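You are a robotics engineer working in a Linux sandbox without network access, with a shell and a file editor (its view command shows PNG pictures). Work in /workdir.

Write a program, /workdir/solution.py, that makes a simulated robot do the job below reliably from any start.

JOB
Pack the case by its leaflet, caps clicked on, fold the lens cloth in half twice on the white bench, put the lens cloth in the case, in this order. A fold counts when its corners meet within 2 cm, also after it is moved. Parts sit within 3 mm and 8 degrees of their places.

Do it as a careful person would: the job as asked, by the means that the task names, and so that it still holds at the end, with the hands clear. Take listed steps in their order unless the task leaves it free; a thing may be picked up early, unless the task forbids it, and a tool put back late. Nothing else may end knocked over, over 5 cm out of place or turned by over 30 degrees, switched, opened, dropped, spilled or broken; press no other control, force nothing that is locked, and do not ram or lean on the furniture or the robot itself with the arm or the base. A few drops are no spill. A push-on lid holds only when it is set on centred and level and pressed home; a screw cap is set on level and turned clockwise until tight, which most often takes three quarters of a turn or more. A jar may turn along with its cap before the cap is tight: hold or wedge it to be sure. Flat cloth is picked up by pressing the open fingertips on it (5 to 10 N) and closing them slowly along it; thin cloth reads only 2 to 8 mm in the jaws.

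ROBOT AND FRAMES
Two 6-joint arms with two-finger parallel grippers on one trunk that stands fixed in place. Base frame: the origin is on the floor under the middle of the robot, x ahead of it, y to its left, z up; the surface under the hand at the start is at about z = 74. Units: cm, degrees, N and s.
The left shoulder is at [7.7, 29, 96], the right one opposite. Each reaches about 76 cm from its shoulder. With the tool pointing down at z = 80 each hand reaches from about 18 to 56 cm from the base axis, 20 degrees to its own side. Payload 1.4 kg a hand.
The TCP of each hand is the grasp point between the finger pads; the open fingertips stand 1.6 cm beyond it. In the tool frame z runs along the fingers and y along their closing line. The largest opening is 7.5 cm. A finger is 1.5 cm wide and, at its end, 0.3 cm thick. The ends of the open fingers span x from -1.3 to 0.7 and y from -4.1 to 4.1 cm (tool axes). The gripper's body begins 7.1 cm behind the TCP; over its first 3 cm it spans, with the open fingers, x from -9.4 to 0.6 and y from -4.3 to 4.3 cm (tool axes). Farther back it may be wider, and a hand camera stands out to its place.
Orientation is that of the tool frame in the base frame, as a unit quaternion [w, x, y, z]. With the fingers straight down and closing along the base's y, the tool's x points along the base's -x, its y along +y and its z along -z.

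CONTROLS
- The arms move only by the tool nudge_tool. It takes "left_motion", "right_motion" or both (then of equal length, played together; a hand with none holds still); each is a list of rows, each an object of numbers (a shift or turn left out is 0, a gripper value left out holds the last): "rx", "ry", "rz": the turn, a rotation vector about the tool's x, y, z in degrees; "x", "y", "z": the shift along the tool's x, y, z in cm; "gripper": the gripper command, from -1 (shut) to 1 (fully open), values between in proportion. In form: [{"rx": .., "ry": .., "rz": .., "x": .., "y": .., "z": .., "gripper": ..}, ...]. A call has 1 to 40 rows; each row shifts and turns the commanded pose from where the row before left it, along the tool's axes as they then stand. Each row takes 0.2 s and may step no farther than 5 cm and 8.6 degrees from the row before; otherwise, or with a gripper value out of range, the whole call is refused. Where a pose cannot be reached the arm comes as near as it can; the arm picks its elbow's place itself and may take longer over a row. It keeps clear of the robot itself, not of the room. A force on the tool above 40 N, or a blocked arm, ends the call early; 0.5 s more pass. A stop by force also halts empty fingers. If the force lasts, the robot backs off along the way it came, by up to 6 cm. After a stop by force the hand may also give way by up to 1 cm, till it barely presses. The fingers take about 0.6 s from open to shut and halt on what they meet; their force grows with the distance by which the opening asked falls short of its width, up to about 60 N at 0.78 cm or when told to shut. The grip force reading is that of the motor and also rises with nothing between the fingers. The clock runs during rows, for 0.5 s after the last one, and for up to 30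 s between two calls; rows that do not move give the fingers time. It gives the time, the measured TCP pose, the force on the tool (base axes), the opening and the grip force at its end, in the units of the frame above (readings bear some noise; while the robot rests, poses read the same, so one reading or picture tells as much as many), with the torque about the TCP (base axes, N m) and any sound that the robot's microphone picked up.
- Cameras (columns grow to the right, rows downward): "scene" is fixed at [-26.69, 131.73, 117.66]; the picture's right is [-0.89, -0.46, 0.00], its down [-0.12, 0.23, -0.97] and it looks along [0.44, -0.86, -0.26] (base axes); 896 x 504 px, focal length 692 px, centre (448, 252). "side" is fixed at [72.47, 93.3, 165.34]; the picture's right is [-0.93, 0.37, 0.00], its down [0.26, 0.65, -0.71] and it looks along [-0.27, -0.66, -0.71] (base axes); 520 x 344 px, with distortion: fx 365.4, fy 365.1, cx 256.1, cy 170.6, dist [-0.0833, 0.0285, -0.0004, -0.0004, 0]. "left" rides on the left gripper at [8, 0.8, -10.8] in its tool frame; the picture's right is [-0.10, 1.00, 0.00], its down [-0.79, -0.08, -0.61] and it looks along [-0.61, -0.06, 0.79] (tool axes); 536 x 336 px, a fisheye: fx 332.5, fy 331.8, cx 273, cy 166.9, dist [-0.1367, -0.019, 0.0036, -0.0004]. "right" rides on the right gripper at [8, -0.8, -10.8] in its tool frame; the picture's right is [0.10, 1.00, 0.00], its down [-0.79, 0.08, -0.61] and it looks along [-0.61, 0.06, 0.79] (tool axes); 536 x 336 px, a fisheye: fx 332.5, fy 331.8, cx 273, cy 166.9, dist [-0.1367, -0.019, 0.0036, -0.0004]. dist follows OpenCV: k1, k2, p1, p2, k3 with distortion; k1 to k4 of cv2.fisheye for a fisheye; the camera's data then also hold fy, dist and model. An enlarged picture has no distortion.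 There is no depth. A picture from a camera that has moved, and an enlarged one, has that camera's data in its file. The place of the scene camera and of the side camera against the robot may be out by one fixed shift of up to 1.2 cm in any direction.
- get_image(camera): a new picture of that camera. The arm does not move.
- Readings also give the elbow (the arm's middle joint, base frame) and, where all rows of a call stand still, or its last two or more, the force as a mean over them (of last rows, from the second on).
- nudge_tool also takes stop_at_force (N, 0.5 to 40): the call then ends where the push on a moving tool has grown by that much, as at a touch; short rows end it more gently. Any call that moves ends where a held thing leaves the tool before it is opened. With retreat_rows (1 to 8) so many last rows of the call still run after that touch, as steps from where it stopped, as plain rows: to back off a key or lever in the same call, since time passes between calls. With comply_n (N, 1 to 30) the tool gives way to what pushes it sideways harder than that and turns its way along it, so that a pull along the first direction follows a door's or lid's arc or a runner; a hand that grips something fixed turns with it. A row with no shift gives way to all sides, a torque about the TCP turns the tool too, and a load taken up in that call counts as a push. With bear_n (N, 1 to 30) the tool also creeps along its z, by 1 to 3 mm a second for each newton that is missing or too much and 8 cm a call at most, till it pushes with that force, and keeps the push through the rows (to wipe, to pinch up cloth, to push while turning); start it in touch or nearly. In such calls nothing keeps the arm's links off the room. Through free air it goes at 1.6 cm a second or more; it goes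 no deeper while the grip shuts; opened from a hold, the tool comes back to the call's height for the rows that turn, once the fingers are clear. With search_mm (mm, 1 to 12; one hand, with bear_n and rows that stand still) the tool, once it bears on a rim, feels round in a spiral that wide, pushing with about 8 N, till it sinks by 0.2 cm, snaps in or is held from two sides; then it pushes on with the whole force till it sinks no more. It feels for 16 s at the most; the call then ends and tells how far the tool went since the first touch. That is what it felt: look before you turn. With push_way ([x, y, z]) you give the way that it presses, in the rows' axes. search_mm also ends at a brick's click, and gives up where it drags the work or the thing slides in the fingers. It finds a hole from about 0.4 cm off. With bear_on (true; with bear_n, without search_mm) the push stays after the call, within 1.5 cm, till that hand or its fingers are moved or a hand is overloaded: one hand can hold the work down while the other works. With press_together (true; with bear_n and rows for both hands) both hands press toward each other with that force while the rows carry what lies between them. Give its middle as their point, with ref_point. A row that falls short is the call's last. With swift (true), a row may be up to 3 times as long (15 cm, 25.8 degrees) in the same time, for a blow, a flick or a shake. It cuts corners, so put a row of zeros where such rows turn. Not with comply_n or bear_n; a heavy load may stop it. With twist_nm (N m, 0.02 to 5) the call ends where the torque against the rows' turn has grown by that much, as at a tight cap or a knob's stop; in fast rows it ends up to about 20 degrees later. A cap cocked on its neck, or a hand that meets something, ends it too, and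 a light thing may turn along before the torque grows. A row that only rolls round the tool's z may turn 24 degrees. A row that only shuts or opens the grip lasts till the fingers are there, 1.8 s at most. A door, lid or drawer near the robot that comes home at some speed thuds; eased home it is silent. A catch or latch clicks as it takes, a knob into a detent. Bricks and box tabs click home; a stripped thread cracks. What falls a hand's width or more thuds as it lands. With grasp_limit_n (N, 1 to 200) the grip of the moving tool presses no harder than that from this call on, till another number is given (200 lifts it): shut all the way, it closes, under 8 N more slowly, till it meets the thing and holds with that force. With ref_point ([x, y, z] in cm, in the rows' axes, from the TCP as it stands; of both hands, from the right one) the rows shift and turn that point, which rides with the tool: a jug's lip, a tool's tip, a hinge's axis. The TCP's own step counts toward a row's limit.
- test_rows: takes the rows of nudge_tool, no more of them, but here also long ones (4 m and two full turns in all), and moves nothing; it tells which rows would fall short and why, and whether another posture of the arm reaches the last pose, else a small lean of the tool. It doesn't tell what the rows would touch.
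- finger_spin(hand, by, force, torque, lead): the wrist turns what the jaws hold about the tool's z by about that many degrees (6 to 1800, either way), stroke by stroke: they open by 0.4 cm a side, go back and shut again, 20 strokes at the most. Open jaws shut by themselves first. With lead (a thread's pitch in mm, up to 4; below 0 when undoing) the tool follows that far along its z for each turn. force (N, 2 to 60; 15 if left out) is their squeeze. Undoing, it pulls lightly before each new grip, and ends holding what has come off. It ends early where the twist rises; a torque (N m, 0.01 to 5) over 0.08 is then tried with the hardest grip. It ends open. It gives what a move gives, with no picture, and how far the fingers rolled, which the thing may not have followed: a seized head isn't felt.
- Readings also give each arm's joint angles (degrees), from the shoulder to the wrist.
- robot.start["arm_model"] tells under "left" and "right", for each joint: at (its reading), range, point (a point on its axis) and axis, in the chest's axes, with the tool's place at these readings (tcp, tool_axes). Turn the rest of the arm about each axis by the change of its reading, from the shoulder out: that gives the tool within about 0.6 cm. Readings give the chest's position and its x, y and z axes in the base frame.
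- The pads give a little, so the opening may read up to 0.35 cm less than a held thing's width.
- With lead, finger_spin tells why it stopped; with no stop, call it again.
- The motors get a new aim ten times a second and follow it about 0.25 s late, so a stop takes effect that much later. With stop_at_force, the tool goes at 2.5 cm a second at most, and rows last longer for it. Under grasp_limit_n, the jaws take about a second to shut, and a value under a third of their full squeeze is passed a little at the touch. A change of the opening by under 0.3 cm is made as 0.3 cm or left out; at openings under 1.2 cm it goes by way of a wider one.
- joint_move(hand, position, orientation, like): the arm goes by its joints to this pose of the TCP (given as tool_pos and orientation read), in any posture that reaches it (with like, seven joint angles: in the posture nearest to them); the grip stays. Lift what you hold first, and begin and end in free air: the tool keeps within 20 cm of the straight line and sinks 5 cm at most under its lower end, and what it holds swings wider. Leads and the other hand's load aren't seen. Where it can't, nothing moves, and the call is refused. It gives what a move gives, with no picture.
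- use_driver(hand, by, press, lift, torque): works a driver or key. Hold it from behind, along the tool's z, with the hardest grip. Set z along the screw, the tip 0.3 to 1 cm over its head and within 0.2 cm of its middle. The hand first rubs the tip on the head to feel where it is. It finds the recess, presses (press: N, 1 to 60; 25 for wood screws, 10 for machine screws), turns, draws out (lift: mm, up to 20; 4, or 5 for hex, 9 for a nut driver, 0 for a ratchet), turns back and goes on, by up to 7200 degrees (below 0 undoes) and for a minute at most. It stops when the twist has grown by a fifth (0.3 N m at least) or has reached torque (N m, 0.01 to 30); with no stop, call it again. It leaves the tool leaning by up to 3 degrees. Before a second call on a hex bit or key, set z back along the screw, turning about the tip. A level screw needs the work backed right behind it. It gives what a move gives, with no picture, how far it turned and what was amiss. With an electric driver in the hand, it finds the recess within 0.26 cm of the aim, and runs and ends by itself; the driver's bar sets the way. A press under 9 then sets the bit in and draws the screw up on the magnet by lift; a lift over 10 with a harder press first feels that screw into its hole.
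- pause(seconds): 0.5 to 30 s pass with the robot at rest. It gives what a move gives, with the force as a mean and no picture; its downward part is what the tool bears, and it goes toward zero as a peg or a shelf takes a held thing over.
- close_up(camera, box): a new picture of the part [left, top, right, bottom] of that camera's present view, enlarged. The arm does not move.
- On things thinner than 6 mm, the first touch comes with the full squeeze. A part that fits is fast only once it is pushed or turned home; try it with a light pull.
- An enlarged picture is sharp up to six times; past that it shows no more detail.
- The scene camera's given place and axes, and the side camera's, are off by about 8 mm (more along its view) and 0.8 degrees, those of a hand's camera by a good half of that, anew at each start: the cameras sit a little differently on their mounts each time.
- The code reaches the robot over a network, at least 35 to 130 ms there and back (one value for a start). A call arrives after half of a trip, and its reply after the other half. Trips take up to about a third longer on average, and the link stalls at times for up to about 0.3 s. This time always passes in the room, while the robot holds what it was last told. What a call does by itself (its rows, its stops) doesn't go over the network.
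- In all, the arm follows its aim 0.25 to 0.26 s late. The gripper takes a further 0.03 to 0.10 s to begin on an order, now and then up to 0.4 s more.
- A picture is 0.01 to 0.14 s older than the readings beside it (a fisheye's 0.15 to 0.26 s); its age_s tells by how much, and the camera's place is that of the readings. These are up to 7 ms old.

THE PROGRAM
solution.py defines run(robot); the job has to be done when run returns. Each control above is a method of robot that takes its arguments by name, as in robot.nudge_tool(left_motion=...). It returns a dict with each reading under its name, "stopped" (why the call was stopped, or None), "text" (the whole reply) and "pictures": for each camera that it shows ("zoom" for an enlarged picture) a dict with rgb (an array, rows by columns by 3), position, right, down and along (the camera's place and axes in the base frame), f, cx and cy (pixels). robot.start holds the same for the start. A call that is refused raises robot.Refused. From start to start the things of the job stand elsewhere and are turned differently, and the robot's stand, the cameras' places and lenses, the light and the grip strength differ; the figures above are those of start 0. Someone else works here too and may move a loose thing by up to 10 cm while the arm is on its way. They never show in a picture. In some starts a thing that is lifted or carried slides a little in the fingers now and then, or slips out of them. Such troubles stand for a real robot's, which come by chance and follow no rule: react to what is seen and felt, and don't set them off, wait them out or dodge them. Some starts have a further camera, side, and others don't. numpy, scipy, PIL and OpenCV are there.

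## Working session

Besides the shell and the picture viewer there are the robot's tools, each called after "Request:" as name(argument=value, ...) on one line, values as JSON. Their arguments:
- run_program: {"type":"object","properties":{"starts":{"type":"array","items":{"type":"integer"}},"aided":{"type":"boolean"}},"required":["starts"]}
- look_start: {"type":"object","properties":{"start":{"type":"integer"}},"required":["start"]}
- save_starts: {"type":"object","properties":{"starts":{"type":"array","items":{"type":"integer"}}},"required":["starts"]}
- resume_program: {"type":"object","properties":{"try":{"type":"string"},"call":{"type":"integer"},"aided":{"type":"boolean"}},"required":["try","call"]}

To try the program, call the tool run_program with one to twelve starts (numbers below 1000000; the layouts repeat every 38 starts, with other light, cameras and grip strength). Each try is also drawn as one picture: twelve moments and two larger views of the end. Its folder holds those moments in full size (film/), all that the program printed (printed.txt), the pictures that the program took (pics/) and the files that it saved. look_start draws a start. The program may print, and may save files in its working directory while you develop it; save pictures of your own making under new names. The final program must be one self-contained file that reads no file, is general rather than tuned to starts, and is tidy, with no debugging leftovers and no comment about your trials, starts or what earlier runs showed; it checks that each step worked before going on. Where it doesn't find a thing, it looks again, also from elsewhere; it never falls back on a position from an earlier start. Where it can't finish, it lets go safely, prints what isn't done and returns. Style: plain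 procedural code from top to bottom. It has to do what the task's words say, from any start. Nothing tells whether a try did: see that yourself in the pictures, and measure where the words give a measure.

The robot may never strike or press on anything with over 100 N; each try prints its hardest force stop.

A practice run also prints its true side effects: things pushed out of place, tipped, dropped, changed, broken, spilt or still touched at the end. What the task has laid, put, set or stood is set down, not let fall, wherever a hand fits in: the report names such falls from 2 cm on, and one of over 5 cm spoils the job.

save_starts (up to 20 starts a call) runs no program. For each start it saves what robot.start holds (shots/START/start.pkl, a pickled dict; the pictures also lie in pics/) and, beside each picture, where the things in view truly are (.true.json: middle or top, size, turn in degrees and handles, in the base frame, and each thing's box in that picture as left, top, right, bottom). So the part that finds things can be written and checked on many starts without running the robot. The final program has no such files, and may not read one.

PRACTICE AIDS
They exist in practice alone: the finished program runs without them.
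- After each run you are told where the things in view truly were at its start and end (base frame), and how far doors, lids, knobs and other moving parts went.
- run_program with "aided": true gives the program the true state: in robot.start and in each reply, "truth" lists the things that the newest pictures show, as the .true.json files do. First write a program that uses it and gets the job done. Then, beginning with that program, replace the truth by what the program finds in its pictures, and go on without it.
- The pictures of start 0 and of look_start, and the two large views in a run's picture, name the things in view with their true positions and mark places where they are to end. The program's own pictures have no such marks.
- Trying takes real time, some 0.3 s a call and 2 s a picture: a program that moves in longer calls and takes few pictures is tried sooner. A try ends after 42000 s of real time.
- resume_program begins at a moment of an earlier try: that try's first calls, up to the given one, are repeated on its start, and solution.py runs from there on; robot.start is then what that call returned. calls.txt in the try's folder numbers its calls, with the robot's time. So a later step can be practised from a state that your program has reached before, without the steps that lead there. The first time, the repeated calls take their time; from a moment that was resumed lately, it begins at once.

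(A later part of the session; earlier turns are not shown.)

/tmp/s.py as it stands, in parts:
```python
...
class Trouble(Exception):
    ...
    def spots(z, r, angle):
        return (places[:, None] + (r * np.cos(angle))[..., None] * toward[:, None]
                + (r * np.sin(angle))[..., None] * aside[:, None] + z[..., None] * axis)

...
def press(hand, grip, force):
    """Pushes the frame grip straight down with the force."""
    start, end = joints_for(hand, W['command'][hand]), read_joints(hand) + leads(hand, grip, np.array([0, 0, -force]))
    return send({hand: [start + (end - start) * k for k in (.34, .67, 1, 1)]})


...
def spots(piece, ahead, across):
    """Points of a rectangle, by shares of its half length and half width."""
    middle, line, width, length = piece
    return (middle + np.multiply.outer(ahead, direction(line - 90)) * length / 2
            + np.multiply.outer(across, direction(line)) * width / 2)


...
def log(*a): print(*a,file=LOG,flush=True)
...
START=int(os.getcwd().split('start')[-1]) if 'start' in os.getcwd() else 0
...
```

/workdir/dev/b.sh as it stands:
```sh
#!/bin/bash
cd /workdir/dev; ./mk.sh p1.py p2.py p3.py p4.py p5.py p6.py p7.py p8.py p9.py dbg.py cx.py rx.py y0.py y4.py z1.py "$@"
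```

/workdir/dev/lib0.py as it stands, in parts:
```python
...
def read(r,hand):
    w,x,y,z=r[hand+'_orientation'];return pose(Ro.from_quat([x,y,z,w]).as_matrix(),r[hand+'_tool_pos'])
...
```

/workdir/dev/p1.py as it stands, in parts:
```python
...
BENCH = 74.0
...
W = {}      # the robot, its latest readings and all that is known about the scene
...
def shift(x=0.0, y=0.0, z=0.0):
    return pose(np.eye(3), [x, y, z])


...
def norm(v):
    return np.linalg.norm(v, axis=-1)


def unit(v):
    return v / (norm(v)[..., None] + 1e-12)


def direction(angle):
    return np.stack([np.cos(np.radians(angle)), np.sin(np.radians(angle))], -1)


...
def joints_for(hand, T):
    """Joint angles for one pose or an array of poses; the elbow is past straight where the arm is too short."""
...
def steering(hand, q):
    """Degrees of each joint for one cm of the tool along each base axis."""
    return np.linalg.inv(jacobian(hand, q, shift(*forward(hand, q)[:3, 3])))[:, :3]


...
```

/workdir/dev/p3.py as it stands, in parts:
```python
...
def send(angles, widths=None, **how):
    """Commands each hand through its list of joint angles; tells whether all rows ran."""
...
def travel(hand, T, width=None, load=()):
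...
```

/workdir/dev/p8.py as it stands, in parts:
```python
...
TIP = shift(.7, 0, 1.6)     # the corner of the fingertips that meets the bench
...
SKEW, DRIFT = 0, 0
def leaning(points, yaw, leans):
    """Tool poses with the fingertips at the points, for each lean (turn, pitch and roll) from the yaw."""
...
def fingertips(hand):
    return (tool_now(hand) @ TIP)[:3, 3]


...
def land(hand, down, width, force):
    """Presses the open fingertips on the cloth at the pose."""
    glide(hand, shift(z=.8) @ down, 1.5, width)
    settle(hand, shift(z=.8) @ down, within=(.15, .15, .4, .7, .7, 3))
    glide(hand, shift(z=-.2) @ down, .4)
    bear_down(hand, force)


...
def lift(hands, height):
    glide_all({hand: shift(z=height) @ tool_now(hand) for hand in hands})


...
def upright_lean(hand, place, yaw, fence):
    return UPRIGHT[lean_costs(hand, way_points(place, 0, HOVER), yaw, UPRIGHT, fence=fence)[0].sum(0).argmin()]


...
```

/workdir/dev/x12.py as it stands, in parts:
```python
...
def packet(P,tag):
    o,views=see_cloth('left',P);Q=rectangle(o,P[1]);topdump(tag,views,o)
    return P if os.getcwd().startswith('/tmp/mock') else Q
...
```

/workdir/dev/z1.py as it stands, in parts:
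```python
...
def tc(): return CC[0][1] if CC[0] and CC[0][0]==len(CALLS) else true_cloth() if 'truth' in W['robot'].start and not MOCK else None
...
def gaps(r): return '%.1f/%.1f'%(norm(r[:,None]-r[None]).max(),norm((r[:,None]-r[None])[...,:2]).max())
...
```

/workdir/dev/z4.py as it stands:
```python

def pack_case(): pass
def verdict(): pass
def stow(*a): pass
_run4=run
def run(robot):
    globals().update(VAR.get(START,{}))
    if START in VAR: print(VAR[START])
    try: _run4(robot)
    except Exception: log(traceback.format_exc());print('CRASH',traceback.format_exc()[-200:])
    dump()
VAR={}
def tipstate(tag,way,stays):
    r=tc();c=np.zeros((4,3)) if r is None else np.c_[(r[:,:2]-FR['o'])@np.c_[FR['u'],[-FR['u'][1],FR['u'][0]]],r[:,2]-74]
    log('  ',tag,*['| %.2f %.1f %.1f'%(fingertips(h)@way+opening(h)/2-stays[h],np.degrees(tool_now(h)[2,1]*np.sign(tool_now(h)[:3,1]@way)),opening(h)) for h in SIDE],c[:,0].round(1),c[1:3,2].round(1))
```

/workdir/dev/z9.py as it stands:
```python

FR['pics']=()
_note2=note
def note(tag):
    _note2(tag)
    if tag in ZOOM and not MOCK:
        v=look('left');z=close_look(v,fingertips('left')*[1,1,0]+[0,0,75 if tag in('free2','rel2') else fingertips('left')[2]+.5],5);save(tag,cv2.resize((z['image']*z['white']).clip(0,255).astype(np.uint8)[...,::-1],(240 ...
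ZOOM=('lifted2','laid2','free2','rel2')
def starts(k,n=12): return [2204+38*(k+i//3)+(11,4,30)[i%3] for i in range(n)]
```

```bash
cd /workdir/dev; python3 - <<'E'
import re
t=open('p6.py').read()
for n in ('push_of','press','use'):
    m=re.search(r'def %s\(.*?\n\n\n'%n,t,re.S)
    if m: print(m[0])
print(re.findall(r'^def (\w+\(.*\)):',t+open('p1.py').read()+open('p2.py').read()+open('p4.py').read(),re.M))
E
grep -n "^[A-Z_, ]* = " p1.py p2.py p4.py | cut -c1-150; grep -n -A7 "def true_cloth" dbg.py cx.py rx.py y0.py y4.py; grep -n -A4 "def save\|def log\|def dump" dbg.py cx.py rx.py y0.py y4.py | cut -c1-200
```

```text
def press(hand, grip, force):
    """Pushes the frame grip straight down with the force."""
    start, end = joints_for(hand, W['command'][hand]), read_joints(hand) + leads(hand, grip, np.array([0, 0, -force]))
    return send({hand: [start + (end - start) * k for k in (.34, .67, 1, 1)]})



['look_at(hand, name, around=3)', 'follow_case(view)', 'watch(hand, name, held=())', 'find_again(name)', 'lose(name)', 'holds(hand, name)', 'pick(hand, name, hold)', 'see_held(hand, name, goal, swings=(0,))', 'carry(hand, name, goal)', 'hover(hand, goal, rise, within)', 'strain(hand, grip, forces)', 'leads(hand, grip, forces)', 'press(hand, grip, force)', 'rub(hand, T, force, sideways)', 'lower(hand, goal, entry, lean)', 'aim(hand, name, place, goal, spot, rise)', 'insert(hand, name, place)', 'click_on(hand, name)', 'set_down(hand, name, place)', 'put_aside(hand, name)', 'let_go(hand, name)', 'seated(name)', 'review(hand, name)', 'move_part(name)', 'pack_case()', 'rot(v)', 'pose(R, p)', 'shift(x=0.0, y=0.0, z=0.0)', 'twist(v)', 'inv(T)', 'between(A, B)', 'apply(T, points)', 'norm(v)', 'unit(v)', 'direction(angle)', 'bearing(v)', 'tool(p, yaw=0.0, pitch=0.0)', 'chain(hand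, q)', 'forward(hand, q)', 'joints_for(hand, T)', 'joint_room(hand, T)', 'jacobian(hand, q, T)', 'read_pose(hand)', 'read_joints(hand)', 'steering(hand, q)', 'joint_error(hand, steer)', 'tool_now(hand)', 'height_of(name)', 'opening(hand)', 'make_view(hand, picture)', 'place_view(view)', 'lens(view, angle)', 'project(view, points)', 'rays(view, pixels)', 'in_picture(view, pixels)', 'sample(image, pixels)', 'likeness(seen, colour, spread=.09)', 'hit_convex(origin, directions, planes)', 'box_planes(low, high)', 'hit_case(origin, directions)', 'bands(name)', 'band_colours(name, axis)', 'hit_part(name, origin, directions, axis)', 'hand_hulls(width)', 'hidden_by_hands(view, directions, distance=np.inf, both=True)', 'expect(view, pixels, scene)', 'line_points(a, b, spacing)', 'ring_points(x, y, z, r, spacing)', 'model_edges(name, eye)', 'measure_edges(view, name, scene, reach, frame)', 'fit(views, name, guess, spread, reaches, riders=())', 'look(hand)', 'close_look(view, middle, radius)', 'usable(view, pixels)', 'grid_points(xs, ys, z=BENCH)', 'search_case(view)', 'see_case(view)', 'align(views, held=())', 'see_fingertips(views)', 'calibrate(sightings, tips)', 'part_score(view, name, places, axis)', 'combined_score(views, name, places, axis=np.array([0, 0, 1]))', 'ground_places(step=.4)', 'vacant(places, radius)', 'find_parts(views)', 'see_part(views, name, guesses, spread, least=.5)', 'search_part(views, name, places)', 'best_view(hands, targets, need)', 'use(hand)', 'survey()']
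p1.py:13:BENCH = 74.0
p1.py:14:SIDE, OTHER = {'left': 1.0, 'right': -1.0}, {'left': 'right', 'right': 'left'}
p1.py:15:LIMITS = np.array([[-148, 173], [-88, 118], [2, 175], [-88, 88], [2, 178], [-118, 118]], float)
p1.py:16:UPPER_ARM, FOREARM, ELBOW_BEND = 26.4, np.hypot(24.5, 6.0), np.arctan2(24.5, 6.0)
p1.py:17:FULL_OPEN = 7.5
p1.py:20:COLOUR = {
p1.py:27:PROFILE = {
p1.py:44:SHAPE = {name: np.array([p[:2] for p in outline], float) for name, outline in PROFILE.items()}
p1.py:47:CASE_HALF, CASE_RIM, DIVIDER, FOAM_TOP, CASE_FLOOR = np.array([9.7, 16.1]), 2.22, 2.42, 1.76, .42
p1.py:48:FOAM_MIDDLE, FOAM_HALF = np.array([0, 9.49]), np.array([9.34, 6.24])
p1.py:49:BAY_MIDDLE = np.array([0, -6.4])
p1.py:50:POCKET = {'loupe': (-6.2, 6.4, 2.15), 'tin': (-6.2, 12.6, 2.35), 'blower': (0, 6.4, 1.95),
p1.py:53:W = {}      # the robot, its latest readings and all that is known about the scene
p1.py:67:    T = np.eye(4)
p1.py:87:    D = inv(A) @ B
p1.py:126:        R = rot(a * angle)
p1.py:127:        T = T @ pose(R, p - R @ p)
p1.py:179:    J = jacobian(hand, q, shift(*here))[:3]
p2.py:117:    A, B, C = (directions[:, :2] ** 2).sum(1)[:, None], directions[:, :2] @ origin[:2, None], origin[:2] @ origin[:2]
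p2.py:252:        T = T @ twist(step)
p4.py:3:FINGERTIPS = np.array([[.6, 3.98, 1.5], [.6, -3.98, 1.5]])
p4.py:4:ON_BENCH = np.array([1.5, 1.5, .001, .001, .001, .001])     # how far the six coordinates of a standing part may be off
p4.py:5:ANY_CASE = np.array([5, 5, 2, 5, 5, 8])
p4.py:6:SAME_CASE = np.array([.3, .3, .2, .4, .4, .4])
p4.py:129:        J = np.stack([(misfits(x + d) - r) / .01 for d in .01 * np.eye(33)], -1).reshape(-1, 33)
p4.py:223:        R = rot([0, 0, yaw]) @ rot([0, tilt, 0])
cx.py:4:def true_cloth(tag=None,pic=False):
cx.py-5-    r=W['robot'].get_image(camera='scene');t=[t for t in r.get('truth',[]) if t['name']=='lens cloth']
cx.py-6-    if not t: return None
cx.py-7-    c=np.array(t[0]['own_corners'])
cx.py-8-    if tag: log(tag,c.round(1).tolist(),'open',t[0]['lies_open'],'top',t[0]['top_z'],'gaps',np.array([norm(c[i]-c[i-1]) for i in range(4)]).round(1))
cx.py-9-    if pic:
cx.py-10-        p=r['pictures']['scene'];e=np.r_[c.mean(0)[:2],79]-p['position'];u=p['cx']+p['f']*(e@p['right'])/(e@p['along']);v=p['cy']+p['f']*(e@p['down'])/(e@p['along']);u=int(np.clip(u,130,766));v=int(np.clip(v,80,424))
cx.py-11-        save(tag,W['robot'].close_up(camera='scene',box=[u-130,v-80,u+130,v+80])['pictures']['zoom']['rgb'][...,::-1])
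dbg.py:6:def log(*a): print(*a,file=LOG,flush=True)
dbg.py-7-def begin(robot):
dbg.py-8-    W.update({'robot':robot,'reply':robot.start,'scene':{},'offset':{h:np.zeros(6) for h in SIDE},'drift':{h:np.zeros(3) for h in SIDE},'mount':{h:np.eye(4) for h in SIDE},'command':{},'sag':
dbg.py-9-def pack_view(v):
dbg.py-10-    v={k:a for k,a in v.items() if k not in('free','hulls')};v['image']=cv2.imencode('.jpg',(v['image']*v['white']).round().astype(np.uint8),[cv2.IMWRITE_JPEG_QUALITY,96,cv2.IMWRITE_JPEG_SAM
--
dbg.py:21:def dump():
dbg.py-22-    pickle.dump((VIEWS,{k:W[k] for k in W if k in('scene','offset','mount','drift','cloth','front','whites','clicked','lost','sag')},CALLS),open('d.pkl','wb'))
--
cx.py:3:def save(tag,im): cv2.imwrite(f'z{len(glob.glob("z*.png")):02d}_{tag}.png',im)
cx.py-4-def true_cloth(tag=None,pic=False):
cx.py-5-    r=W['robot'].get_image(camera='scene');t=[t for t in r.get('truth',[]) if t['name']=='lens cloth']
cx.py-6-    if not t: return None
cx.py-7-    c=np.array(t[0]['own_corners'])
```

```bash
cd /workdir/dev; python3 - <<'E'
import re
t=open('p6.py').read()+open('p4.py').read()+open('p1.py').read()
for n in ('strain','leads','rub','use','look','close_look','tool_now','joint_error','steering'):
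    m=re.search(r'def %s\(.*?\n\n\n'%n,t,re.S)
    if m: print(m[0].strip()+'\n')
E
sed -n 9,20p dbg.py | cut -c1-250
```

```text
def strain(hand, grip, forces):
    """By how many degrees each joint gives when the frame grip pushes with each force (base axes)."""
    now = tool_now(hand)
    lever = np.degrees(jacobian(hand, joints_for(hand, now), shift(*(now @ grip)[:3, 3]))[:3]) / 100
    return forces @ lever / STIFFNESS

def leads(hand, grip, forces):
    """By how much each joint's command has to lead for the frame grip to push with each force."""
    lead = strain(hand, grip, forces)
    return W['sag'][hand] + lead + SLACK * np.tanh(lead)

def rub(hand, T, force, sideways):
    """Presses the held part down at the pose and pushes it round in all directions, so that it finds its way in."""
    k = np.arange(14)
    round_about = sideways * np.interp(k, [0, 2, 11, 13], [0, 1, 1, 0])[:, None] * direction(45 * k + 180) * [1, 1.4]
    forces = np.c_[(round_about + [.08 * force, 0]) @ T[:2, :2].T, -force * np.interp(k, [0, 2, 11, 13], [.3, 1, 1, .7])]
    return send({hand: motor_angles(hand, T @ inv(W['grip'])) + leads(hand, W['grip'], forces)})

def use(hand):
    """Gets the other hand out of the way."""
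    if W['active'] not in (None, hand):
        park(W['active'])
    W['active'] = hand

def look(hand):
    return make_view(hand, W['robot'].get_image(camera=hand)['pictures'][hand])

def close_look(view, middle, radius):
    """An enlarged picture of a ball around the middle, taken from where the view was taken."""
    h, w = view['image'].shape[:2]
    half = min(view['f'][0] * radius / norm(middle - view['camera'][:3, 3]), h / 2 - 1)
    u, v = np.clip(project(view, middle), half, [w - half, h - half])
    box = [int(u - half), int(v - half), int(u + half), int(v + half)]
    return make_view(view['hand'], W['robot'].close_up(camera=view['hand'], box=box)['pictures']['zoom'])

def tool_now(hand):
    """Where the tool really is, by the calibration."""
    q = read_joints(hand)
    return forward(hand, q + joint_error(hand, steering(hand, q)))

def joint_error(hand, steer):
    """By how much the joints differ from their readings: fixed offsets, and a bounded drift of the tool."""
    drift = steer @ W['drift'][hand]
    return W['offset'][hand] + drift / max(1, abs(drift).max() / 10)

def steering(hand, q):
    """Degrees of each joint for one cm of the tool along each base axis."""
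    return np.linalg.inv(jacobian(hand, q, shift(*forward(hand, q)[:3, 3])))[:, :3]

def pack_view(v):
    v={k:a for k,a in v.items() if k not in('free','hulls')};v['image']=cv2.imencode('.jpg',(v['image']*v['white']).round().astype(np.uint8),[cv2.IMWRITE_JPEG_QUALITY,96,cv2.IMWRITE_JPEG_SAMPLING_FACTOR,cv2.IMWRITE_JPEG_SAMPLING_FACTOR_444])[1];retur
def who(k=2): return sys._getframe(k).f_code.co_name
_make_view=make_view
def make_view(*a):
    v=_make_view(*a);v['id']=len(VIEWS);v['scene']=dict(W['scene']);v['n']=len(CALLS);VIEWS.append(pack_view(v));CALLS.append(None);return v
_call=call
def call(tool_name,**a):
    r=_call(tool_name,**a);CALLS.append({k:v for k,v in r.items() if k not in('pictures','truth')})
    extra=[l for l in r['text'].split('\n') if l.strip() and not l.startswith(('left_','right_','chest','time_s','left joints allow','right joints allow','stops so far'))]
    if r['stopped'] or extra: log('   !',len(CALLS),r['stopped'],' '.join(extra)[:200])
    return r
```

```bash
cd /workdir/dev; cat > za.py <<'E'


def shove(hand, down, way, force, width):
    land(hand, down, width, force)
    c1=tc()
    start, q, lead = fingertips(hand)[:2], joints_for(hand, W['command'][hand]), 0
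    for n in range(10):
        rest = way - (fingertips(hand)[:2] - start)
        if rest @ unit(way) < .15:
            break
        lead = lead + rest * min(1, .7 / norm(rest))
        q0 = joints_for(hand, W['command'][hand])
        q1 = q + steering(hand, q) @ np.r_[lead, 0]
        send({hand: [q0 + (q1 - q0) * k for k in (.5, 1)]})
    went=fingertips(hand)[:2]-start
    press(hand, TIP, force)
    c2=tc()
    press(hand, TIP, 0)
    lift([hand], 4)
    return c1,c2,went,n
FORCE,INSIDE,WIDE=2,4,1.2
def stow(packet,course):
    hand='left';line=packet[1];axes=direction(line+np.array([-90,0]));rng=np.random.default_rng(START)
    def f(*a): return ' '.join('%+.1f'%x for x in a)
    for k in range(6):
        c=tc() if not MOCK else np.c_[np.tile(spots(packet,1,1),(4,1)),np.zeros(4)]
        off=(.3*c[1]+.7*c[2]-.5*c[0]-.5*c[3])[:2];kind='fix'
        way=-off*min(1,1.5/(norm(off)+1e-6))
        if norm(off)<.6: way=1.2*direction(line+90*rng.integers(4));kind='rnd'
        place=c[2,:2]-INSIDE*axes.sum(0)
        yaw=line;down=leaning(np.r_[place,BENCH+.3],yaw,upright_lean(hand,place,yaw,(0,np.inf)))[0]
        travel(hand,shift(z=4)@down,WIDE)
        c1,c2,went,n=shove(hand,down,way,FORCE,WIDE);c3=tc()
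        if MOCK: continue
        D=lambda a,b:(a-b)[:,:2]@axes.T
        log('SH',kind,gaps(c),'ask',f(*axes@way),'went',f(*axes@went),n,'| land',f(*D(c1,c)[2]),'| lift',f(*D(c3,c2)[2]),'| all',*[f(*x)+',' for x in D(c3,c)[[3,0,1,2]]],'z',f(*c3[1:3,2]-74),gaps(c3))
E
cat > v.py <<'E'


V=[dict(FORCE=a,INSIDE=b,WIDE=c) for a in (1,4) for b,c in((2.5,1.2),(5,1.2),(5,5))]
VAR=dict(zip(starts(26),[V[i//2] for i in range(12)]));ZOOM=();SKEW=-1
E
./b.sh z4.py z9.py za.py v.py; timeout 550 python3 mock.py 11 | tail -5 | cut -c1-200;python3 -c "
print([2204+38*(26+i//3)+(11,4,30)[i%3] for i in range(12)])"
```

```text
MOCK 11 done 143 calls 294 s sim 60 s real
[3203, 3196, 3222, 3241, 3234, 3260, 3279, 3272, 3298, 3317, 3310, 3336]
```

Request:
run_program(starts=[3203,3196,3222,3241,3234,3260,3279,3272,3298,3317,3310,3336], aided=true)

```text
start 3203: the program ran to its end; ended at 385 s after 210 calls; force stops 0; side effects: none; picture: runs/109_start3203/film.png
truly, at the start (base frame, cm): polish tin middle [38.0, -22.0, 75.6], turned -149.0 degrees; eye loupe middle [39.4, -46.9, 75.8], turned -65.0 degrees; lens brush middle [28.4, -19.5, 77.8], turned 173.0 degrees; dust blower middle [30.0, -39.6, 78.6], turned -156.0 degrees; swab tube middle [38.0, -32.6, 77.5], turned -173.0 degrees; lens cleaner middle [34.2, -14.1, 78.1], turned 105.0 degrees; cleaner cap middle [33.0, -5.1, 75.3], turned 153.0 degrees; swab cap middle [38.8, -6.2, 74.7], turned -56.0 degrees; polish cap middle [29.2, -28.3, 74.6], turned 79.0 degrees; lens cloth middle [51.2, 20.3, 74.0], its own corners [[39.4, 37.3, 74.1], [34.4, 9.7, 74.1], [62.2, 4.1, 74.1], [67.3, 31.7, 74.1]], 100% lying open; white bench top [59.0, -6.5, 74.0], turned -90.0 degrees; case top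 [53.0, -30.9, 74.5], turned -90.0 degrees; blue case middle [53.0, -24.5, 75.2], turned -90.0 degrees
truly, at the end (base frame, cm): polish tin middle [38.0, -22.0, 75.6], turned -149.0 degrees; eye loupe middle [39.4, -46.9, 75.8], turned -65.0 degrees; lens brush middle [28.4, -19.5, 77.8], turned 173.0 degrees; dust blower middle [30.0, -39.6, 78.6], turned -156.0 degrees; swab tube middle [38.0, -32.6, 77.5], turned -173.0 degrees; lens cleaner middle [34.2, -14.1, 78.1], turned 105.0 degrees; cleaner cap middle [33.0, -5.1, 75.3], turned 153.0 degrees; swab cap middle [38.8, -6.2, 74.7], turned -56.0 degrees; polish cap middle [29.2, -28.3, 74.6], turned 79.0 degrees; lens cloth middle [39.0, 14.0, 74.4], its own corners [[45.1, 21.5, 74.2], [45.7, 21.1, 75.1], [44.5, 21.3, 75.3], [44.2, 21.0, 74.1]], 27% lying open; white bench top [59.0, -6.5, 74.0], turned -90.0 degrees; case top [53.0, -30.9, 74.5], turned -90.0 degrees; lamp hood middle [47.5, 73.0, 76.8], turned -90.0 degrees; spot lens middle [37.5, 76.5, 74.5], turned -90.0 degrees
{'FORCE': 1, 'INSIDE': 2.5, 'WIDE': 1.2}
fold 1 gap 0.2 0.1 shear -0.6 -0.6 rel2 1.8/1.4

start 3196: the program ran to its end; ended at 396 s after 202 calls; force stops 0; side effects: none; picture: runs/109_start3196/film.png
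truly, at the start (base frame, cm): polish tin middle [31.2, -34.3, 75.6], turned -82.0 degrees; eye loupe middle [37.9, -22.4, 75.8], turned -93.0 degrees; lens brush middle [37.7, -28.2, 77.8], turned 51.0 degrees; dust blower middle [34.0, -43.2, 78.6], turned 106.0 degrees; swab tube middle [38.0, -8.8, 77.5], turned -84.0 degrees; lens cleaner middle [29.7, -26.4, 78.1], turned -116.0 degrees; cleaner cap middle [36.3, -3.0, 75.3], turned 171.0 degrees; swab cap middle [28.4, -4.0, 74.7], turned -64.0 degrees; polish cap middle [29.4, -19.3, 74.6], turned -78.0 degrees; lens cloth middle [47.6, 25.7, 74.0], its own corners [[33.2, 40.5, 74.1], [32.8, 12.4, 74.1], [61.1, 11.4, 74.1], [61.6, 39.5, 74.1]], 100% lying open; white bench top [59.0, -1.5, 74.0], turned -90.0 degrees; case top [53.0, -25.9, 74.5], turned -90.0 degrees; blue case middle [53.0, -19.5, 75.2], turned -90.0 degrees
truly, at the end (base frame, cm): polish tin middle [31.2, -34.3, 75.6], turned -82.0 degrees; eye loupe middle [37.9, -22.4, 75.8], turned -93.0 degrees; lens brush middle [37.7, -28.2, 77.8], turned 51.0 degrees; dust blower middle [34.0, -43.2, 78.6], turned 106.0 degrees; swab tube middle [38.0, -8.8, 77.5], turned -84.0 degrees; lens cleaner middle [29.7, -26.4, 78.1], turned -116.0 degrees; cleaner cap middle [36.3, -3.0, 75.3], turned 171.0 degrees; swab cap middle [28.4, -4.0, 74.7], turned -64.0 degrees; polish cap middle [29.4, -19.3, 74.6], turned -78.0 degrees; lens cloth middle [43.6, 15.9, 74.4], its own corners [[51.1, 21.9, 74.1], [51.4, 21.8, 75.3], [50.4, 22.2, 75.5], [50.4, 20.8, 74.1]], 28% lying open; white bench top [59.0, -1.5, 74.0], turned -90.0 degrees; case top [53.0, -25.9, 74.5], turned -90.0 degrees
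{'FORCE': 1, 'INSIDE': 2.5, 'WIDE': 1.2}
fold 1 gap 1.3 -0.1 shear -0.3 -0.2 rel2 2.0/1.5

start 3222: the program ran to its end; ended at 391 s after 208 calls; force stops 0; side effects: none; picture: runs/109_start3222/film.png
truly, at the start (base frame, cm): polish tin middle [40.2, -47.1, 75.6], turned -83.0 degrees; eye loupe middle [38.0, -30.1, 75.8], turned 155.0 degrees; lens brush middle [36.6, -22.4, 77.8], turned -58.0 degrees; dust blower middle [31.2, -43.0, 78.6], turned -77.0 degrees; swab tube middle [24.5, -21.0, 77.5], turned 141.0 degrees; lens cleaner middle [35.8, -13.5, 78.1], turned 143.0 degrees; cleaner cap middle [41.7, -3.5, 75.3], turned -29.0 degrees; swab cap middle [30.8, -3.3, 74.7], turned 1.0 degrees; polish cap middle [30.8, -22.9, 74.6], turned -96.0 degrees; lens cloth middle [46.5, 15.8, 74.0], its own corners [[27.8, 24.5, 74.1], [37.6, -1.7, 74.1], [64.3, 7.4, 74.1], [54.6, 33.8, 74.1]], 100% lying open; white bench top [59.0, -6.5, 74.0], turned -90.0 degrees; case top [53.0, -30.9, 74.5], turned -90.0 degrees; blue case middle [53.0, -24.5, 75.2], turned -90.0 degrees
truly, at the end (base frame, cm): polish tin middle [40.2, -47.1, 75.6], turned -83.0 degrees; eye loupe middle [38.0, -30.1, 75.8], turned 155.0 degrees; lens brush middle [36.6, -22.4, 77.8], turned -58.0 degrees; dust blower middle [31.2, -43.0, 78.6], turned -77.0 degrees; swab tube middle [24.5, -21.0, 77.5], turned 141.0 degrees; lens cleaner middle [35.8, -13.5, 78.1], turned 143.0 degrees; cleaner cap middle [41.7, -3.5, 75.3], turned -29.0 degrees; swab cap middle [30.8, -3.3, 74.7], turned 1.0 degrees; polish cap middle [30.8, -22.9, 74.6], turned -96.0 degrees; lens cloth middle [37.3, 15.7, 74.5], its own corners [[41.4, 24.1, 74.2], [42.2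, 24.0, 75.0], [40.8, 24.2, 75.3], [41.2, 23.7, 74.1]], 27% lying open; white bench top [59.0, -6.5, 74.0], turned -90.0 degrees; case top [53.0, -30.9, 74.5], turned -90.0 degrees; lamp hood middle [47.5, 73.0, 76.8], turned -90.0 degrees; spot lens middle [37.5, 76.5, 74.5], turned -90.0 degrees
{'FORCE': 1, 'INSIDE': 5, 'WIDE': 1.2}
fold 1 gap 0.2 -0.4 shear -0.2 -0.4 rel2 1.3/1.0

start 3241: the program ran to its end; ended at 386 s after 206 calls; force stops 0; side effects: none; picture: runs/109_start3241/film.png
truly, at the start (base frame, cm): polish tin middle [38.0, -22.0, 75.6], turned -149.0 degrees; eye loupe middle [39.4, -46.8, 75.8], turned -65.0 degrees; lens brush middle [28.4, -19.5, 77.8], turned 173.0 degrees; dust blower middle [30.0, -39.6, 78.6], turned -156.0 degrees; swab tube middle [38.0, -32.6, 77.5], turned -173.0 degrees; lens cleaner middle [34.3, -14.1, 78.1], turned 105.0 degrees; cleaner cap middle [33.0, -5.1, 75.3], turned 153.0 degrees; swab cap middle [38.8, -6.1, 74.7], turned -56.0 degrees; polish cap middle [29.2, -28.3, 74.6], turned 79.0 degrees; lens cloth middle [51.2, 20.4, 74.0], its own corners [[39.4, 37.4, 74.1], [34.4, 9.7, 74.1], [62.2, 4.1, 74.1], [67.2, 31.8, 74.1]], 100% lying open; white bench top [59.0, -6.5, 74.0], turned -90.0 degrees; case top [53.0, -30.9, 74.5], turned -90.0 degrees; blue case middle [53.0, -24.5, 75.2], turned -90.0 degrees
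truly, at the end (base frame, cm): polish tin middle [38.0, -22.0, 75.6], turned -149.0 degrees; eye loupe middle [39.4, -46.8, 75.8], turned -65.0 degrees; lens brush middle [28.4, -19.5, 77.8], turned 173.0 degrees; dust blower middle [30.0, -39.6, 78.6], turned -156.0 degrees; swab tube middle [38.0, -32.6, 77.5], turned -173.0 degrees; lens cleaner middle [34.3, -14.1, 78.1], turned 105.0 degrees; cleaner cap middle [33.0, -5.1, 75.3], turned 153.0 degrees; swab cap middle [38.8, -6.1, 74.7], turned -56.0 degrees; polish cap middle [29.2, -28.3, 74.6], turned 79.0 degrees; lens cloth middle [35.9, 15.2, 74.4], its own corners [[39.4, 24.0, 74.1], [39.6, 24.2, 75.2], [38.9, 24.0, 75.4], [39.3, 23.1, 74.1]], 28% lying open; white bench top [59.0, -6.5, 74.0], turned -90.0 degrees; case top [53.0, -30.9, 74.5], turned -90.0 degrees; lamp hood middle [47.5, 73.0, 76.8], turned -90.0 degrees; spot lens middle [37.5, 76.5, 74.5], turned -90.0 degrees
{'FORCE': 1, 'INSIDE': 5, 'WIDE': 1.2}
fold 1 gap 0.7 -0.0 shear -0.5 -0.4 rel2 1.8/1.2

start 3234: the program ran to its end; ended at 368 s after 196 calls; force stops 0; side effects: none; picture: runs/109_start3234/film.png
truly, at the start (base frame, cm): polish tin middle [31.2, -34.3, 75.6], turned -82.0 degrees; eye loupe middle [37.9, -22.4, 75.8], turned -93.0 degrees; lens brush middle [37.7, -28.2, 77.8], turned 51.0 degrees; dust blower middle [34.0, -43.2, 78.6], turned 106.0 degrees; swab tube middle [38.0, -8.8, 77.5], turned -84.0 degrees; lens cleaner middle [29.7, -26.4, 78.1], turned -116.0 degrees; cleaner cap middle [36.3, -3.0, 75.3], turned 171.0 degrees; swab cap middle [28.4, -4.0, 74.7], turned -64.0 degrees; polish cap middle [29.4, -19.3, 74.6], turned -78.0 degrees; lens cloth middle [47.6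, 25.7, 74.0], its own corners [[33.2, 40.5, 74.1], [32.8, 12.4, 74.1], [61.1, 11.4, 74.1], [61.6, 39.5, 74.1]], 100% lying open; white bench top [59.0, -1.5, 74.0], turned -90.0 degrees; case top [53.0, -25.9, 74.5], turned -90.0 degrees; blue case middle [53.0, -19.5, 75.2], turned -90.0 degrees
truly, at the end (base frame, cm): polish tin middle [31.2, -34.3, 75.6], turned -82.0 degrees; eye loupe middle [37.9, -22.4, 75.8], turned -93.0 degrees; lens brush middle [37.7, -28.2, 77.8], turned 51.0 degrees; dust blower middle [34.0, -43.2, 78.6], turned 106.0 degrees; swab tube middle [38.0, -8.8, 77.5], turned -84.0 degrees; lens cleaner middle [29.7, -26.4, 78.1], turned -116.0 degrees; cleaner cap middle [36.3, -3.0, 75.3], turned 171.0 degrees; swab cap middle [28.4, -4.0, 74.7], turned -64.0 degrees; polish cap middle [29.4, -19.3, 74.6], turned -78.0 degrees; lens cloth middle [41.7, 21.4, 74.4], its own corners [[47.7, 29.1, 74.2], [48.2, 28.7, 74.6], [46.3, 29.0, 75.1], [46.9, 27.8, 74.1]], 28% lying open; white bench top [59.0, -1.5, 74.0], turned -90.0 degrees; case top [53.0, -25.9, 74.5], turned -90.0 degrees; lamp hood middle [47.5, 78.0, 76.8], turned -90.0 degrees
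{'FORCE': 1, 'INSIDE': 5, 'WIDE': 5}
fold 1 gap 0.1 0.0 shear -0.7 -0.7 rel2 1.9/1.8

start 3260: the program ran to its end; ended at 382 s after 200 calls; force stops 0; side effects: none; picture: runs/109_start3260/film.png
truly, at the start (base frame, cm): polish tin middle [40.2, -47.1, 75.6], turned -83.0 degrees; eye loupe middle [38.0, -30.1, 75.8], turned 155.0 degrees; lens brush middle [36.6, -22.4, 77.8], turned -58.0 degrees; dust blower middle [31.2, -43.0, 78.6], turned -77.0 degrees; swab tube middle [24.5, -21.0, 77.5], turned 141.0 degrees; lens cleaner middle [35.8, -13.5, 78.1], turned 143.0 degrees; cleaner cap middle [41.7, -3.5, 75.3], turned -29.0 degrees; swab cap middle [30.8, -3.3, 74.7], turned 1.0 degrees; polish cap middle [30.8, -22.9, 74.6], turned -96.0 degrees; lens cloth middle [46.5, 15.8, 74.0], its own corners [[27.8, 24.5, 74.1], [37.6, -1.7, 74.1], [64.3, 7.4, 74.1], [54.6, 33.8, 74.1]], 100% lying open; white bench top [59.0, -6.5, 74.0], turned -90.0 degrees; case top [53.0, -30.9, 74.5], turned -90.0 degrees; blue case middle [53.0, -24.5, 75.2], turned -90.0 degrees
truly, at the end (base frame, cm): polish tin middle [40.2, -47.1, 75.6], turned -83.0 degrees; eye loupe middle [38.0, -30.1, 75.8], turned 155.0 degrees; lens brush middle [36.6, -22.4, 77.8], turned -58.0 degrees; dust blower middle [31.2, -43.0, 78.6], turned -77.0 degrees; swab tube middle [24.5, -21.0, 77.5], turned 141.0 degrees; lens cleaner middle [35.8, -13.5, 78.1], turned 143.0 degrees; cleaner cap middle [41.7, -3.5, 75.3], turned -29.0 degrees; swab cap middle [30.8, -3.3, 74.7], turned 1.0 degrees; polish cap middle [30.8, -22.9, 74.6], turned -96.0 degrees; lens cloth middle [35.8, 16.8, 74.5], its own corners [[39.7, 25.3, 74.2], [40.2, 25.5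, 75.2], [38.5, 25.7, 75.3], [39.3, 24.9, 74.1]], 28% lying open; white bench top [59.0, -6.5, 74.0], turned -90.0 degrees; case top [53.0, -30.9, 74.5], turned -90.0 degrees; lamp hood middle [47.5, 73.0, 76.8], turned -90.0 degrees; spot lens middle [37.5, 76.5, 74.5], turned -90.0 degrees
{'FORCE': 1, 'INSIDE': 5, 'WIDE': 5}
fold 1 gap 0.0 -0.3 shear -0.3 -0.4 rel2 1.5/1.1

start 3279: the program ran to its end; ended at 406 s after 224 calls; force stops 0; side effects: none; picture: runs/109_start3279/film.png
truly, at the start (base frame, cm): polish tin middle [38.0, -22.0, 75.6], turned -149.0 degrees; eye loupe middle [39.4, -46.9, 75.8], turned -65.0 degrees; lens brush middle [28.4, -19.5, 77.8], turned 173.0 degrees; dust blower middle [30.0, -39.6, 78.6], turned -156.0 degrees; swab tube middle [38.0, -32.6, 77.5], turned -173.0 degrees; lens cleaner middle [34.2, -14.1, 78.1], turned 105.0 degrees; cleaner cap middle [33.0, -5.1, 75.3], turned 153.0 degrees; swab cap middle [38.8, -6.2, 74.7], turned -56.0 degrees; polish cap middle [29.2, -28.3, 74.6], turned 79.0 degrees; lens cloth middle [51.2, 20.3, 74.0], its own corners [[39.4, 37.3, 74.1], [34.4, 9.7, 74.1], [62.2, 4.1, 74.1], [67.3, 31.7, 74.1]], 100% lying open; white bench top [59.0, -6.5, 74.0], turned -90.0 degrees; case top [53.0, -30.9, 74.5], turned -90.0 degrees; blue case middle [53.0, -24.5, 75.2], turned -90.0 degrees
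truly, at the end (base frame, cm): polish tin middle [38.0, -22.0, 75.6], turned -149.0 degrees; eye loupe middle [39.4, -46.9, 75.8], turned -65.0 degrees; lens brush middle [28.4, -19.5, 77.8], turned 173.0 degrees; dust blower middle [30.0, -39.6, 78.6], turned -156.0 degrees; swab tube middle [38.0, -32.6, 77.5], turned -173.0 degrees; lens cleaner middle [34.2, -14.1, 78.1], turned 105.0 degrees; cleaner cap middle [33.0, -5.1, 75.3], turned 153.0 degrees; swab cap middle [38.8, -6.2, 74.7], turned -56.0 degrees; polish cap middle [29.2, -28.3, 74.6], turned 79.0 degrees; lens cloth middle [36.1, 14.7, 74.4], its own corners [[40.5, 23.4, 74.1], [41.1, 23.0, 74.6], [39.9, 22.6, 75.3], [39.6, 22.7, 74.1]], 27% lying open; white bench top [59.0, -6.5, 74.0], turned -90.0 degrees; case top [53.0, -30.9, 74.5], turned -90.0 degrees; lamp hood middle [47.5, 73.0, 76.8], turned -90.0 degrees; spot lens middle [37.5, 76.5, 74.5], turned -90.0 degrees
{'FORCE': 4, 'INSIDE': 2.5, 'WIDE': 1.2}
fold 1 gap 0.2 0.3 shear -0.7 -0.7 rel2 1.7/1.6

start 3272: the program ran to its end; ended at 397 s after 202 calls; force stops 0; side effects: none; picture: runs/109_start3272/film.png
truly, at the start (base frame, cm): polish tin middle [31.2, -34.3, 75.6], turned -82.0 degrees; eye loupe middle [37.9, -22.4, 75.8], turned -93.0 degrees; lens brush middle [37.7, -28.2, 77.8], turned 51.0 degrees; dust blower middle [34.0, -43.2, 78.6], turned 106.0 degrees; swab tube middle [38.0, -8.8, 77.5], turned -84.0 degrees; lens cleaner middle [29.7, -26.4, 78.1], turned -116.0 degrees; cleaner cap middle [36.3, -3.0, 75.3], turned 171.0 degrees; swab cap middle [28.4, -4.0, 74.7], turned -64.0 degrees; polish cap middle [29.4, -19.3, 74.6], turned -78.0 degrees; lens cloth middle [47.6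, 25.7, 74.0], its own corners [[33.2, 40.5, 74.1], [32.8, 12.4, 74.1], [61.1, 11.4, 74.1], [61.6, 39.5, 74.1]], 100% lying open; white bench top [59.0, -1.5, 74.0], turned -90.0 degrees; case top [53.0, -25.9, 74.5], turned -90.0 degrees; blue case middle [53.0, -19.5, 75.2], turned -90.0 degrees
truly, at the end (base frame, cm): polish tin middle [31.2, -34.3, 75.6], turned -82.0 degrees; eye loupe middle [37.9, -22.4, 75.8], turned -93.0 degrees; lens brush middle [37.7, -28.2, 77.8], turned 51.0 degrees; dust blower middle [34.0, -43.2, 78.6], turned 106.0 degrees; swab tube middle [38.0, -8.8, 77.5], turned -84.0 degrees; lens cleaner middle [29.7, -26.4, 78.1], turned -116.0 degrees; cleaner cap middle [36.3, -3.0, 75.3], turned 171.0 degrees; swab cap middle [28.4, -4.0, 74.7], turned -64.0 degrees; polish cap middle [29.4, -19.3, 74.6], turned -78.0 degrees; lens cloth middle [38.3, 19.4, 74.4], its own corners [[43.0, 27.7, 74.2], [43.7, 27.2, 74.9], [42.7, 27.4, 75.4], [42.8, 27.0, 74.1]], 27% lying open; white bench top [59.0, -1.5, 74.0], turned -90.0 degrees; case top [53.0, -25.9, 74.5], turned -90.0 degrees; lamp hood middle [47.5, 78.0, 76.8], turned -90.0 degrees
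{'FORCE': 4, 'INSIDE': 2.5, 'WIDE': 1.2}
fold 1 gap 0.5 -0.1 shear -0.5 -0.4 rel2 1.4/1.1

start 3298: the program ran to its end; ended at 396 s after 207 calls; force stops 0; side effects: none; picture: runs/109_start3298/film.png
truly, at the start (base frame, cm): polish tin middle [40.2, -47.1, 75.6], turned -83.0 degrees; eye loupe middle [38.0, -30.1, 75.8], turned 155.0 degrees; lens brush middle [36.6, -22.4, 77.8], turned -58.0 degrees; dust blower middle [31.2, -43.0, 78.6], turned -77.0 degrees; swab tube middle [24.5, -21.0, 77.5], turned 141.0 degrees; lens cleaner middle [35.8, -13.5, 78.1], turned 143.0 degrees; cleaner cap middle [41.7, -3.5, 75.3], turned -29.0 degrees; swab cap middle [30.8, -3.3, 74.7], turned 1.0 degrees; polish cap middle [30.8, -22.9, 74.6], turned -96.0 degrees; lens cloth middle [46.5, 15.8, 74.0], its own corners [[27.8, 24.5, 74.1], [37.6, -1.7, 74.1], [64.3, 7.4, 74.1], [54.6, 33.8, 74.1]], 100% lying open; white bench top [59.0, -6.5, 74.0], turned -90.0 degrees; case top [53.0, -30.9, 74.5], turned -90.0 degrees; blue case middle [53.0, -24.5, 75.2], turned -90.0 degrees
truly, at the end (base frame, cm): polish tin middle [40.2, -47.1, 75.6], turned -83.0 degrees; eye loupe middle [38.0, -30.1, 75.8], turned 155.0 degrees; lens brush middle [36.6, -22.4, 77.8], turned -58.0 degrees; dust blower middle [31.2, -43.0, 78.6], turned -77.0 degrees; swab tube middle [24.5, -21.0, 77.5], turned 141.0 degrees; lens cleaner middle [35.8, -13.5, 78.1], turned 143.0 degrees; cleaner cap middle [41.7, -3.5, 75.3], turned -29.0 degrees; swab cap middle [30.8, -3.3, 74.7], turned 1.0 degrees; polish cap middle [30.8, -22.9, 74.6], turned -96.0 degrees; lens cloth middle [37.2, 16.3, 74.5], its own corners [[41.8, 24.5, 74.2], [42.3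, 24.7, 75.2], [41.0, 24.6, 75.4], [41.4, 23.9, 74.1]], 28% lying open; white bench top [59.0, -6.5, 74.0], turned -90.0 degrees; case top [53.0, -30.9, 74.5], turned -90.0 degrees; lamp hood middle [47.5, 73.0, 76.8], turned -90.0 degrees; spot lens middle [37.5, 76.5, 74.5], turned -90.0 degrees
{'FORCE': 4, 'INSIDE': 5, 'WIDE': 1.2}
fold 1 gap 0.1 -0.2 shear -0.3 -0.6 rel2 1.6/1.2

start 3317: the program ran to its end; ended at 409 s after 219 calls; force stops 0; side effects: none; picture: runs/109_start3317/film.png
truly, at the start (base frame, cm): polish tin middle [38.0, -22.0, 75.6], turned -149.0 degrees; eye loupe middle [39.4, -46.9, 75.8], turned -65.0 degrees; lens brush middle [28.4, -19.5, 77.8], turned 173.0 degrees; dust blower middle [30.0, -39.6, 78.6], turned -156.0 degrees; swab tube middle [38.0, -32.6, 77.5], turned -173.0 degrees; lens cleaner middle [34.2, -14.1, 78.1], turned 105.0 degrees; cleaner cap middle [33.0, -5.1, 75.3], turned 153.0 degrees; swab cap middle [38.8, -6.2, 74.7], turned -56.0 degrees; polish cap middle [29.2, -28.3, 74.6], turned 79.0 degrees; lens cloth middle [51.2, 20.3, 74.0], its own corners [[39.4, 37.3, 74.1], [34.4, 9.7, 74.1], [62.2, 4.1, 74.1], [67.3, 31.7, 74.1]], 100% lying open; white bench top [59.0, -6.5, 74.0], turned -90.0 degrees; case top [53.0, -30.9, 74.5], turned -90.0 degrees; blue case middle [53.0, -24.5, 75.2], turned -90.0 degrees
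truly, at the end (base frame, cm): polish tin middle [38.0, -22.0, 75.6], turned -149.0 degrees; eye loupe middle [39.4, -46.9, 75.8], turned -65.0 degrees; lens brush middle [28.4, -19.5, 77.8], turned 173.0 degrees; dust blower middle [30.0, -39.6, 78.6], turned -156.0 degrees; swab tube middle [38.0, -32.6, 77.5], turned -173.0 degrees; lens cleaner middle [34.2, -14.1, 78.1], turned 105.0 degrees; cleaner cap middle [33.0, -5.1, 75.3], turned 153.0 degrees; swab cap middle [38.8, -6.2, 74.7], turned -56.0 degrees; polish cap middle [29.2, -28.3, 74.6], turned 79.0 degrees; lens cloth middle [38.5, 12.9, 74.4], its own corners [[43.8, 21.2, 74.2], [44.4, 20.8, 74.3], [42.8, 20.9, 75.4], [42.7, 20.5, 74.1]], 28% lying open; white bench top [59.0, -6.5, 74.0], turned -90.0 degrees; case top [53.0, -30.9, 74.5], turned -90.0 degrees; lamp hood middle [47.5, 73.0, 76.8], turned -90.0 degrees; spot lens middle [37.5, 76.5, 74.5], turned -90.0 degrees
{'FORCE': 4, 'INSIDE': 5, 'WIDE': 1.2}
fold 1 gap 0.2 0.2 shear -0.7 -0.7 rel2 1.9/1.6

start 3310: the program ran to its end; ended at 403 s after 206 calls; force stops 0; side effects: none; picture: runs/109_start3310/film.png
truly, at the start (base frame, cm): polish tin middle [31.2, -34.3, 75.6], turned -82.0 degrees; eye loupe middle [37.9, -22.4, 75.8], turned -93.0 degrees; lens brush middle [37.7, -28.2, 77.8], turned 51.0 degrees; dust blower middle [34.0, -43.2, 78.6], turned 106.0 degrees; swab tube middle [38.0, -8.8, 77.5], turned -84.0 degrees; lens cleaner middle [29.7, -26.4, 78.1], turned -116.0 degrees; cleaner cap middle [36.3, -3.0, 75.3], turned 171.0 degrees; swab cap middle [28.4, -4.0, 74.7], turned -64.0 degrees; polish cap middle [29.4, -19.3, 74.6], turned -78.0 degrees; lens cloth middle [47.6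, 25.7, 74.0], its own corners [[33.2, 40.5, 74.1], [32.8, 12.4, 74.1], [61.1, 11.4, 74.1], [61.6, 39.5, 74.1]], 100% lying open; white bench top [59.0, -1.5, 74.0], turned -90.0 degrees; case top [53.0, -25.9, 74.5], turned -90.0 degrees; blue case middle [53.0, -19.5, 75.2], turned -90.0 degrees
truly, at the end (base frame, cm): polish tin middle [31.2, -34.3, 75.6], turned -82.0 degrees; eye loupe middle [37.9, -22.4, 75.8], turned -93.0 degrees; lens brush middle [37.7, -28.2, 77.8], turned 51.0 degrees; dust blower middle [34.0, -43.2, 78.6], turned 106.0 degrees; swab tube middle [38.0, -8.8, 77.5], turned -84.0 degrees; lens cleaner middle [29.7, -26.4, 78.1], turned -116.0 degrees; cleaner cap middle [36.3, -3.0, 75.3], turned 171.0 degrees; swab cap middle [28.4, -4.0, 74.7], turned -64.0 degrees; polish cap middle [29.4, -19.3, 74.6], turned -78.0 degrees; lens cloth middle [44.0, 12.4, 74.4], its own corners [[51.0, 18.7, 74.1], [51.7, 18.7, 75.3], [50.5, 18.4, 75.7], [50.9, 16.4, 74.1]], 29% lying open; white bench top [59.0, -1.5, 74.0], turned -90.0 degrees; case top [53.0, -25.9, 74.5], turned -90.0 degrees; lamp hood middle [47.5, 78.0, 76.8], turned -90.0 degrees
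{'FORCE': 4, 'INSIDE': 5, 'WIDE': 5}
fold 1 gap 0.4 0.0 shear -0.6 -0.6 rel2 2.6/2.4

start 3336: the program ran to its end; ended at 389 s after 204 calls; force stops 0; side effects: none; picture: runs/109_start3336/film.png
truly, at the start (base frame, cm): polish tin middle [40.2, -47.1, 75.6], turned -83.0 degrees; eye loupe middle [38.0, -30.1, 75.8], turned 155.0 degrees; lens brush middle [36.6, -22.4, 77.8], turned -58.0 degrees; dust blower middle [31.2, -43.0, 78.6], turned -77.0 degrees; swab tube middle [24.5, -21.0, 77.5], turned 141.0 degrees; lens cleaner middle [35.8, -13.5, 78.1], turned 143.0 degrees; cleaner cap middle [41.7, -3.5, 75.3], turned -29.0 degrees; swab cap middle [30.8, -3.3, 74.7], turned 1.0 degrees; polish cap middle [30.8, -22.9, 74.6], turned -96.0 degrees; lens cloth middle [46.5, 15.8, 74.0], its own corners [[27.8, 24.5, 74.1], [37.6, -1.7, 74.1], [64.3, 7.4, 74.1], [54.6, 33.8, 74.1]], 100% lying open; white bench top [59.0, -6.5, 74.0], turned -90.0 degrees; case top [53.0, -30.9, 74.5], turned -90.0 degrees; blue case middle [53.0, -24.5, 75.2], turned -90.0 degrees
truly, at the end (base frame, cm): polish tin middle [40.2, -47.1, 75.6], turned -83.0 degrees; eye loupe middle [38.0, -30.1, 75.8], turned 155.0 degrees; lens brush middle [36.6, -22.4, 77.8], turned -58.0 degrees; dust blower middle [31.2, -43.0, 78.6], turned -77.0 degrees; swab tube middle [24.5, -21.0, 77.5], turned 141.0 degrees; lens cleaner middle [35.8, -13.5, 78.1], turned 143.0 degrees; cleaner cap middle [41.7, -3.5, 75.3], turned -29.0 degrees; swab cap middle [30.8, -3.3, 74.7], turned 1.0 degrees; polish cap middle [30.8, -22.9, 74.6], turned -96.0 degrees; lens cloth middle [42.3, 15.8, 74.4], its own corners [[50.3, 21.1, 74.2], [50.2, 21.2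, 74.9], [49.4, 22.0, 75.2], [49.5, 21.1, 74.1]], 27% lying open; white bench top [59.0, -6.5, 74.0], turned -90.0 degrees; case top [53.0, -30.9, 74.5], turned -90.0 degrees; lamp hood middle [47.5, 73.0, 76.8], turned -90.0 degrees; spot lens middle [37.5, 76.5, 74.5], turned -90.0 degrees
{'FORCE': 4, 'INSIDE': 5, 'WIDE': 5}
fold 1 gap -0.3 -0.4 shear -0.4 -0.5 rel2 1.5/1.2
```

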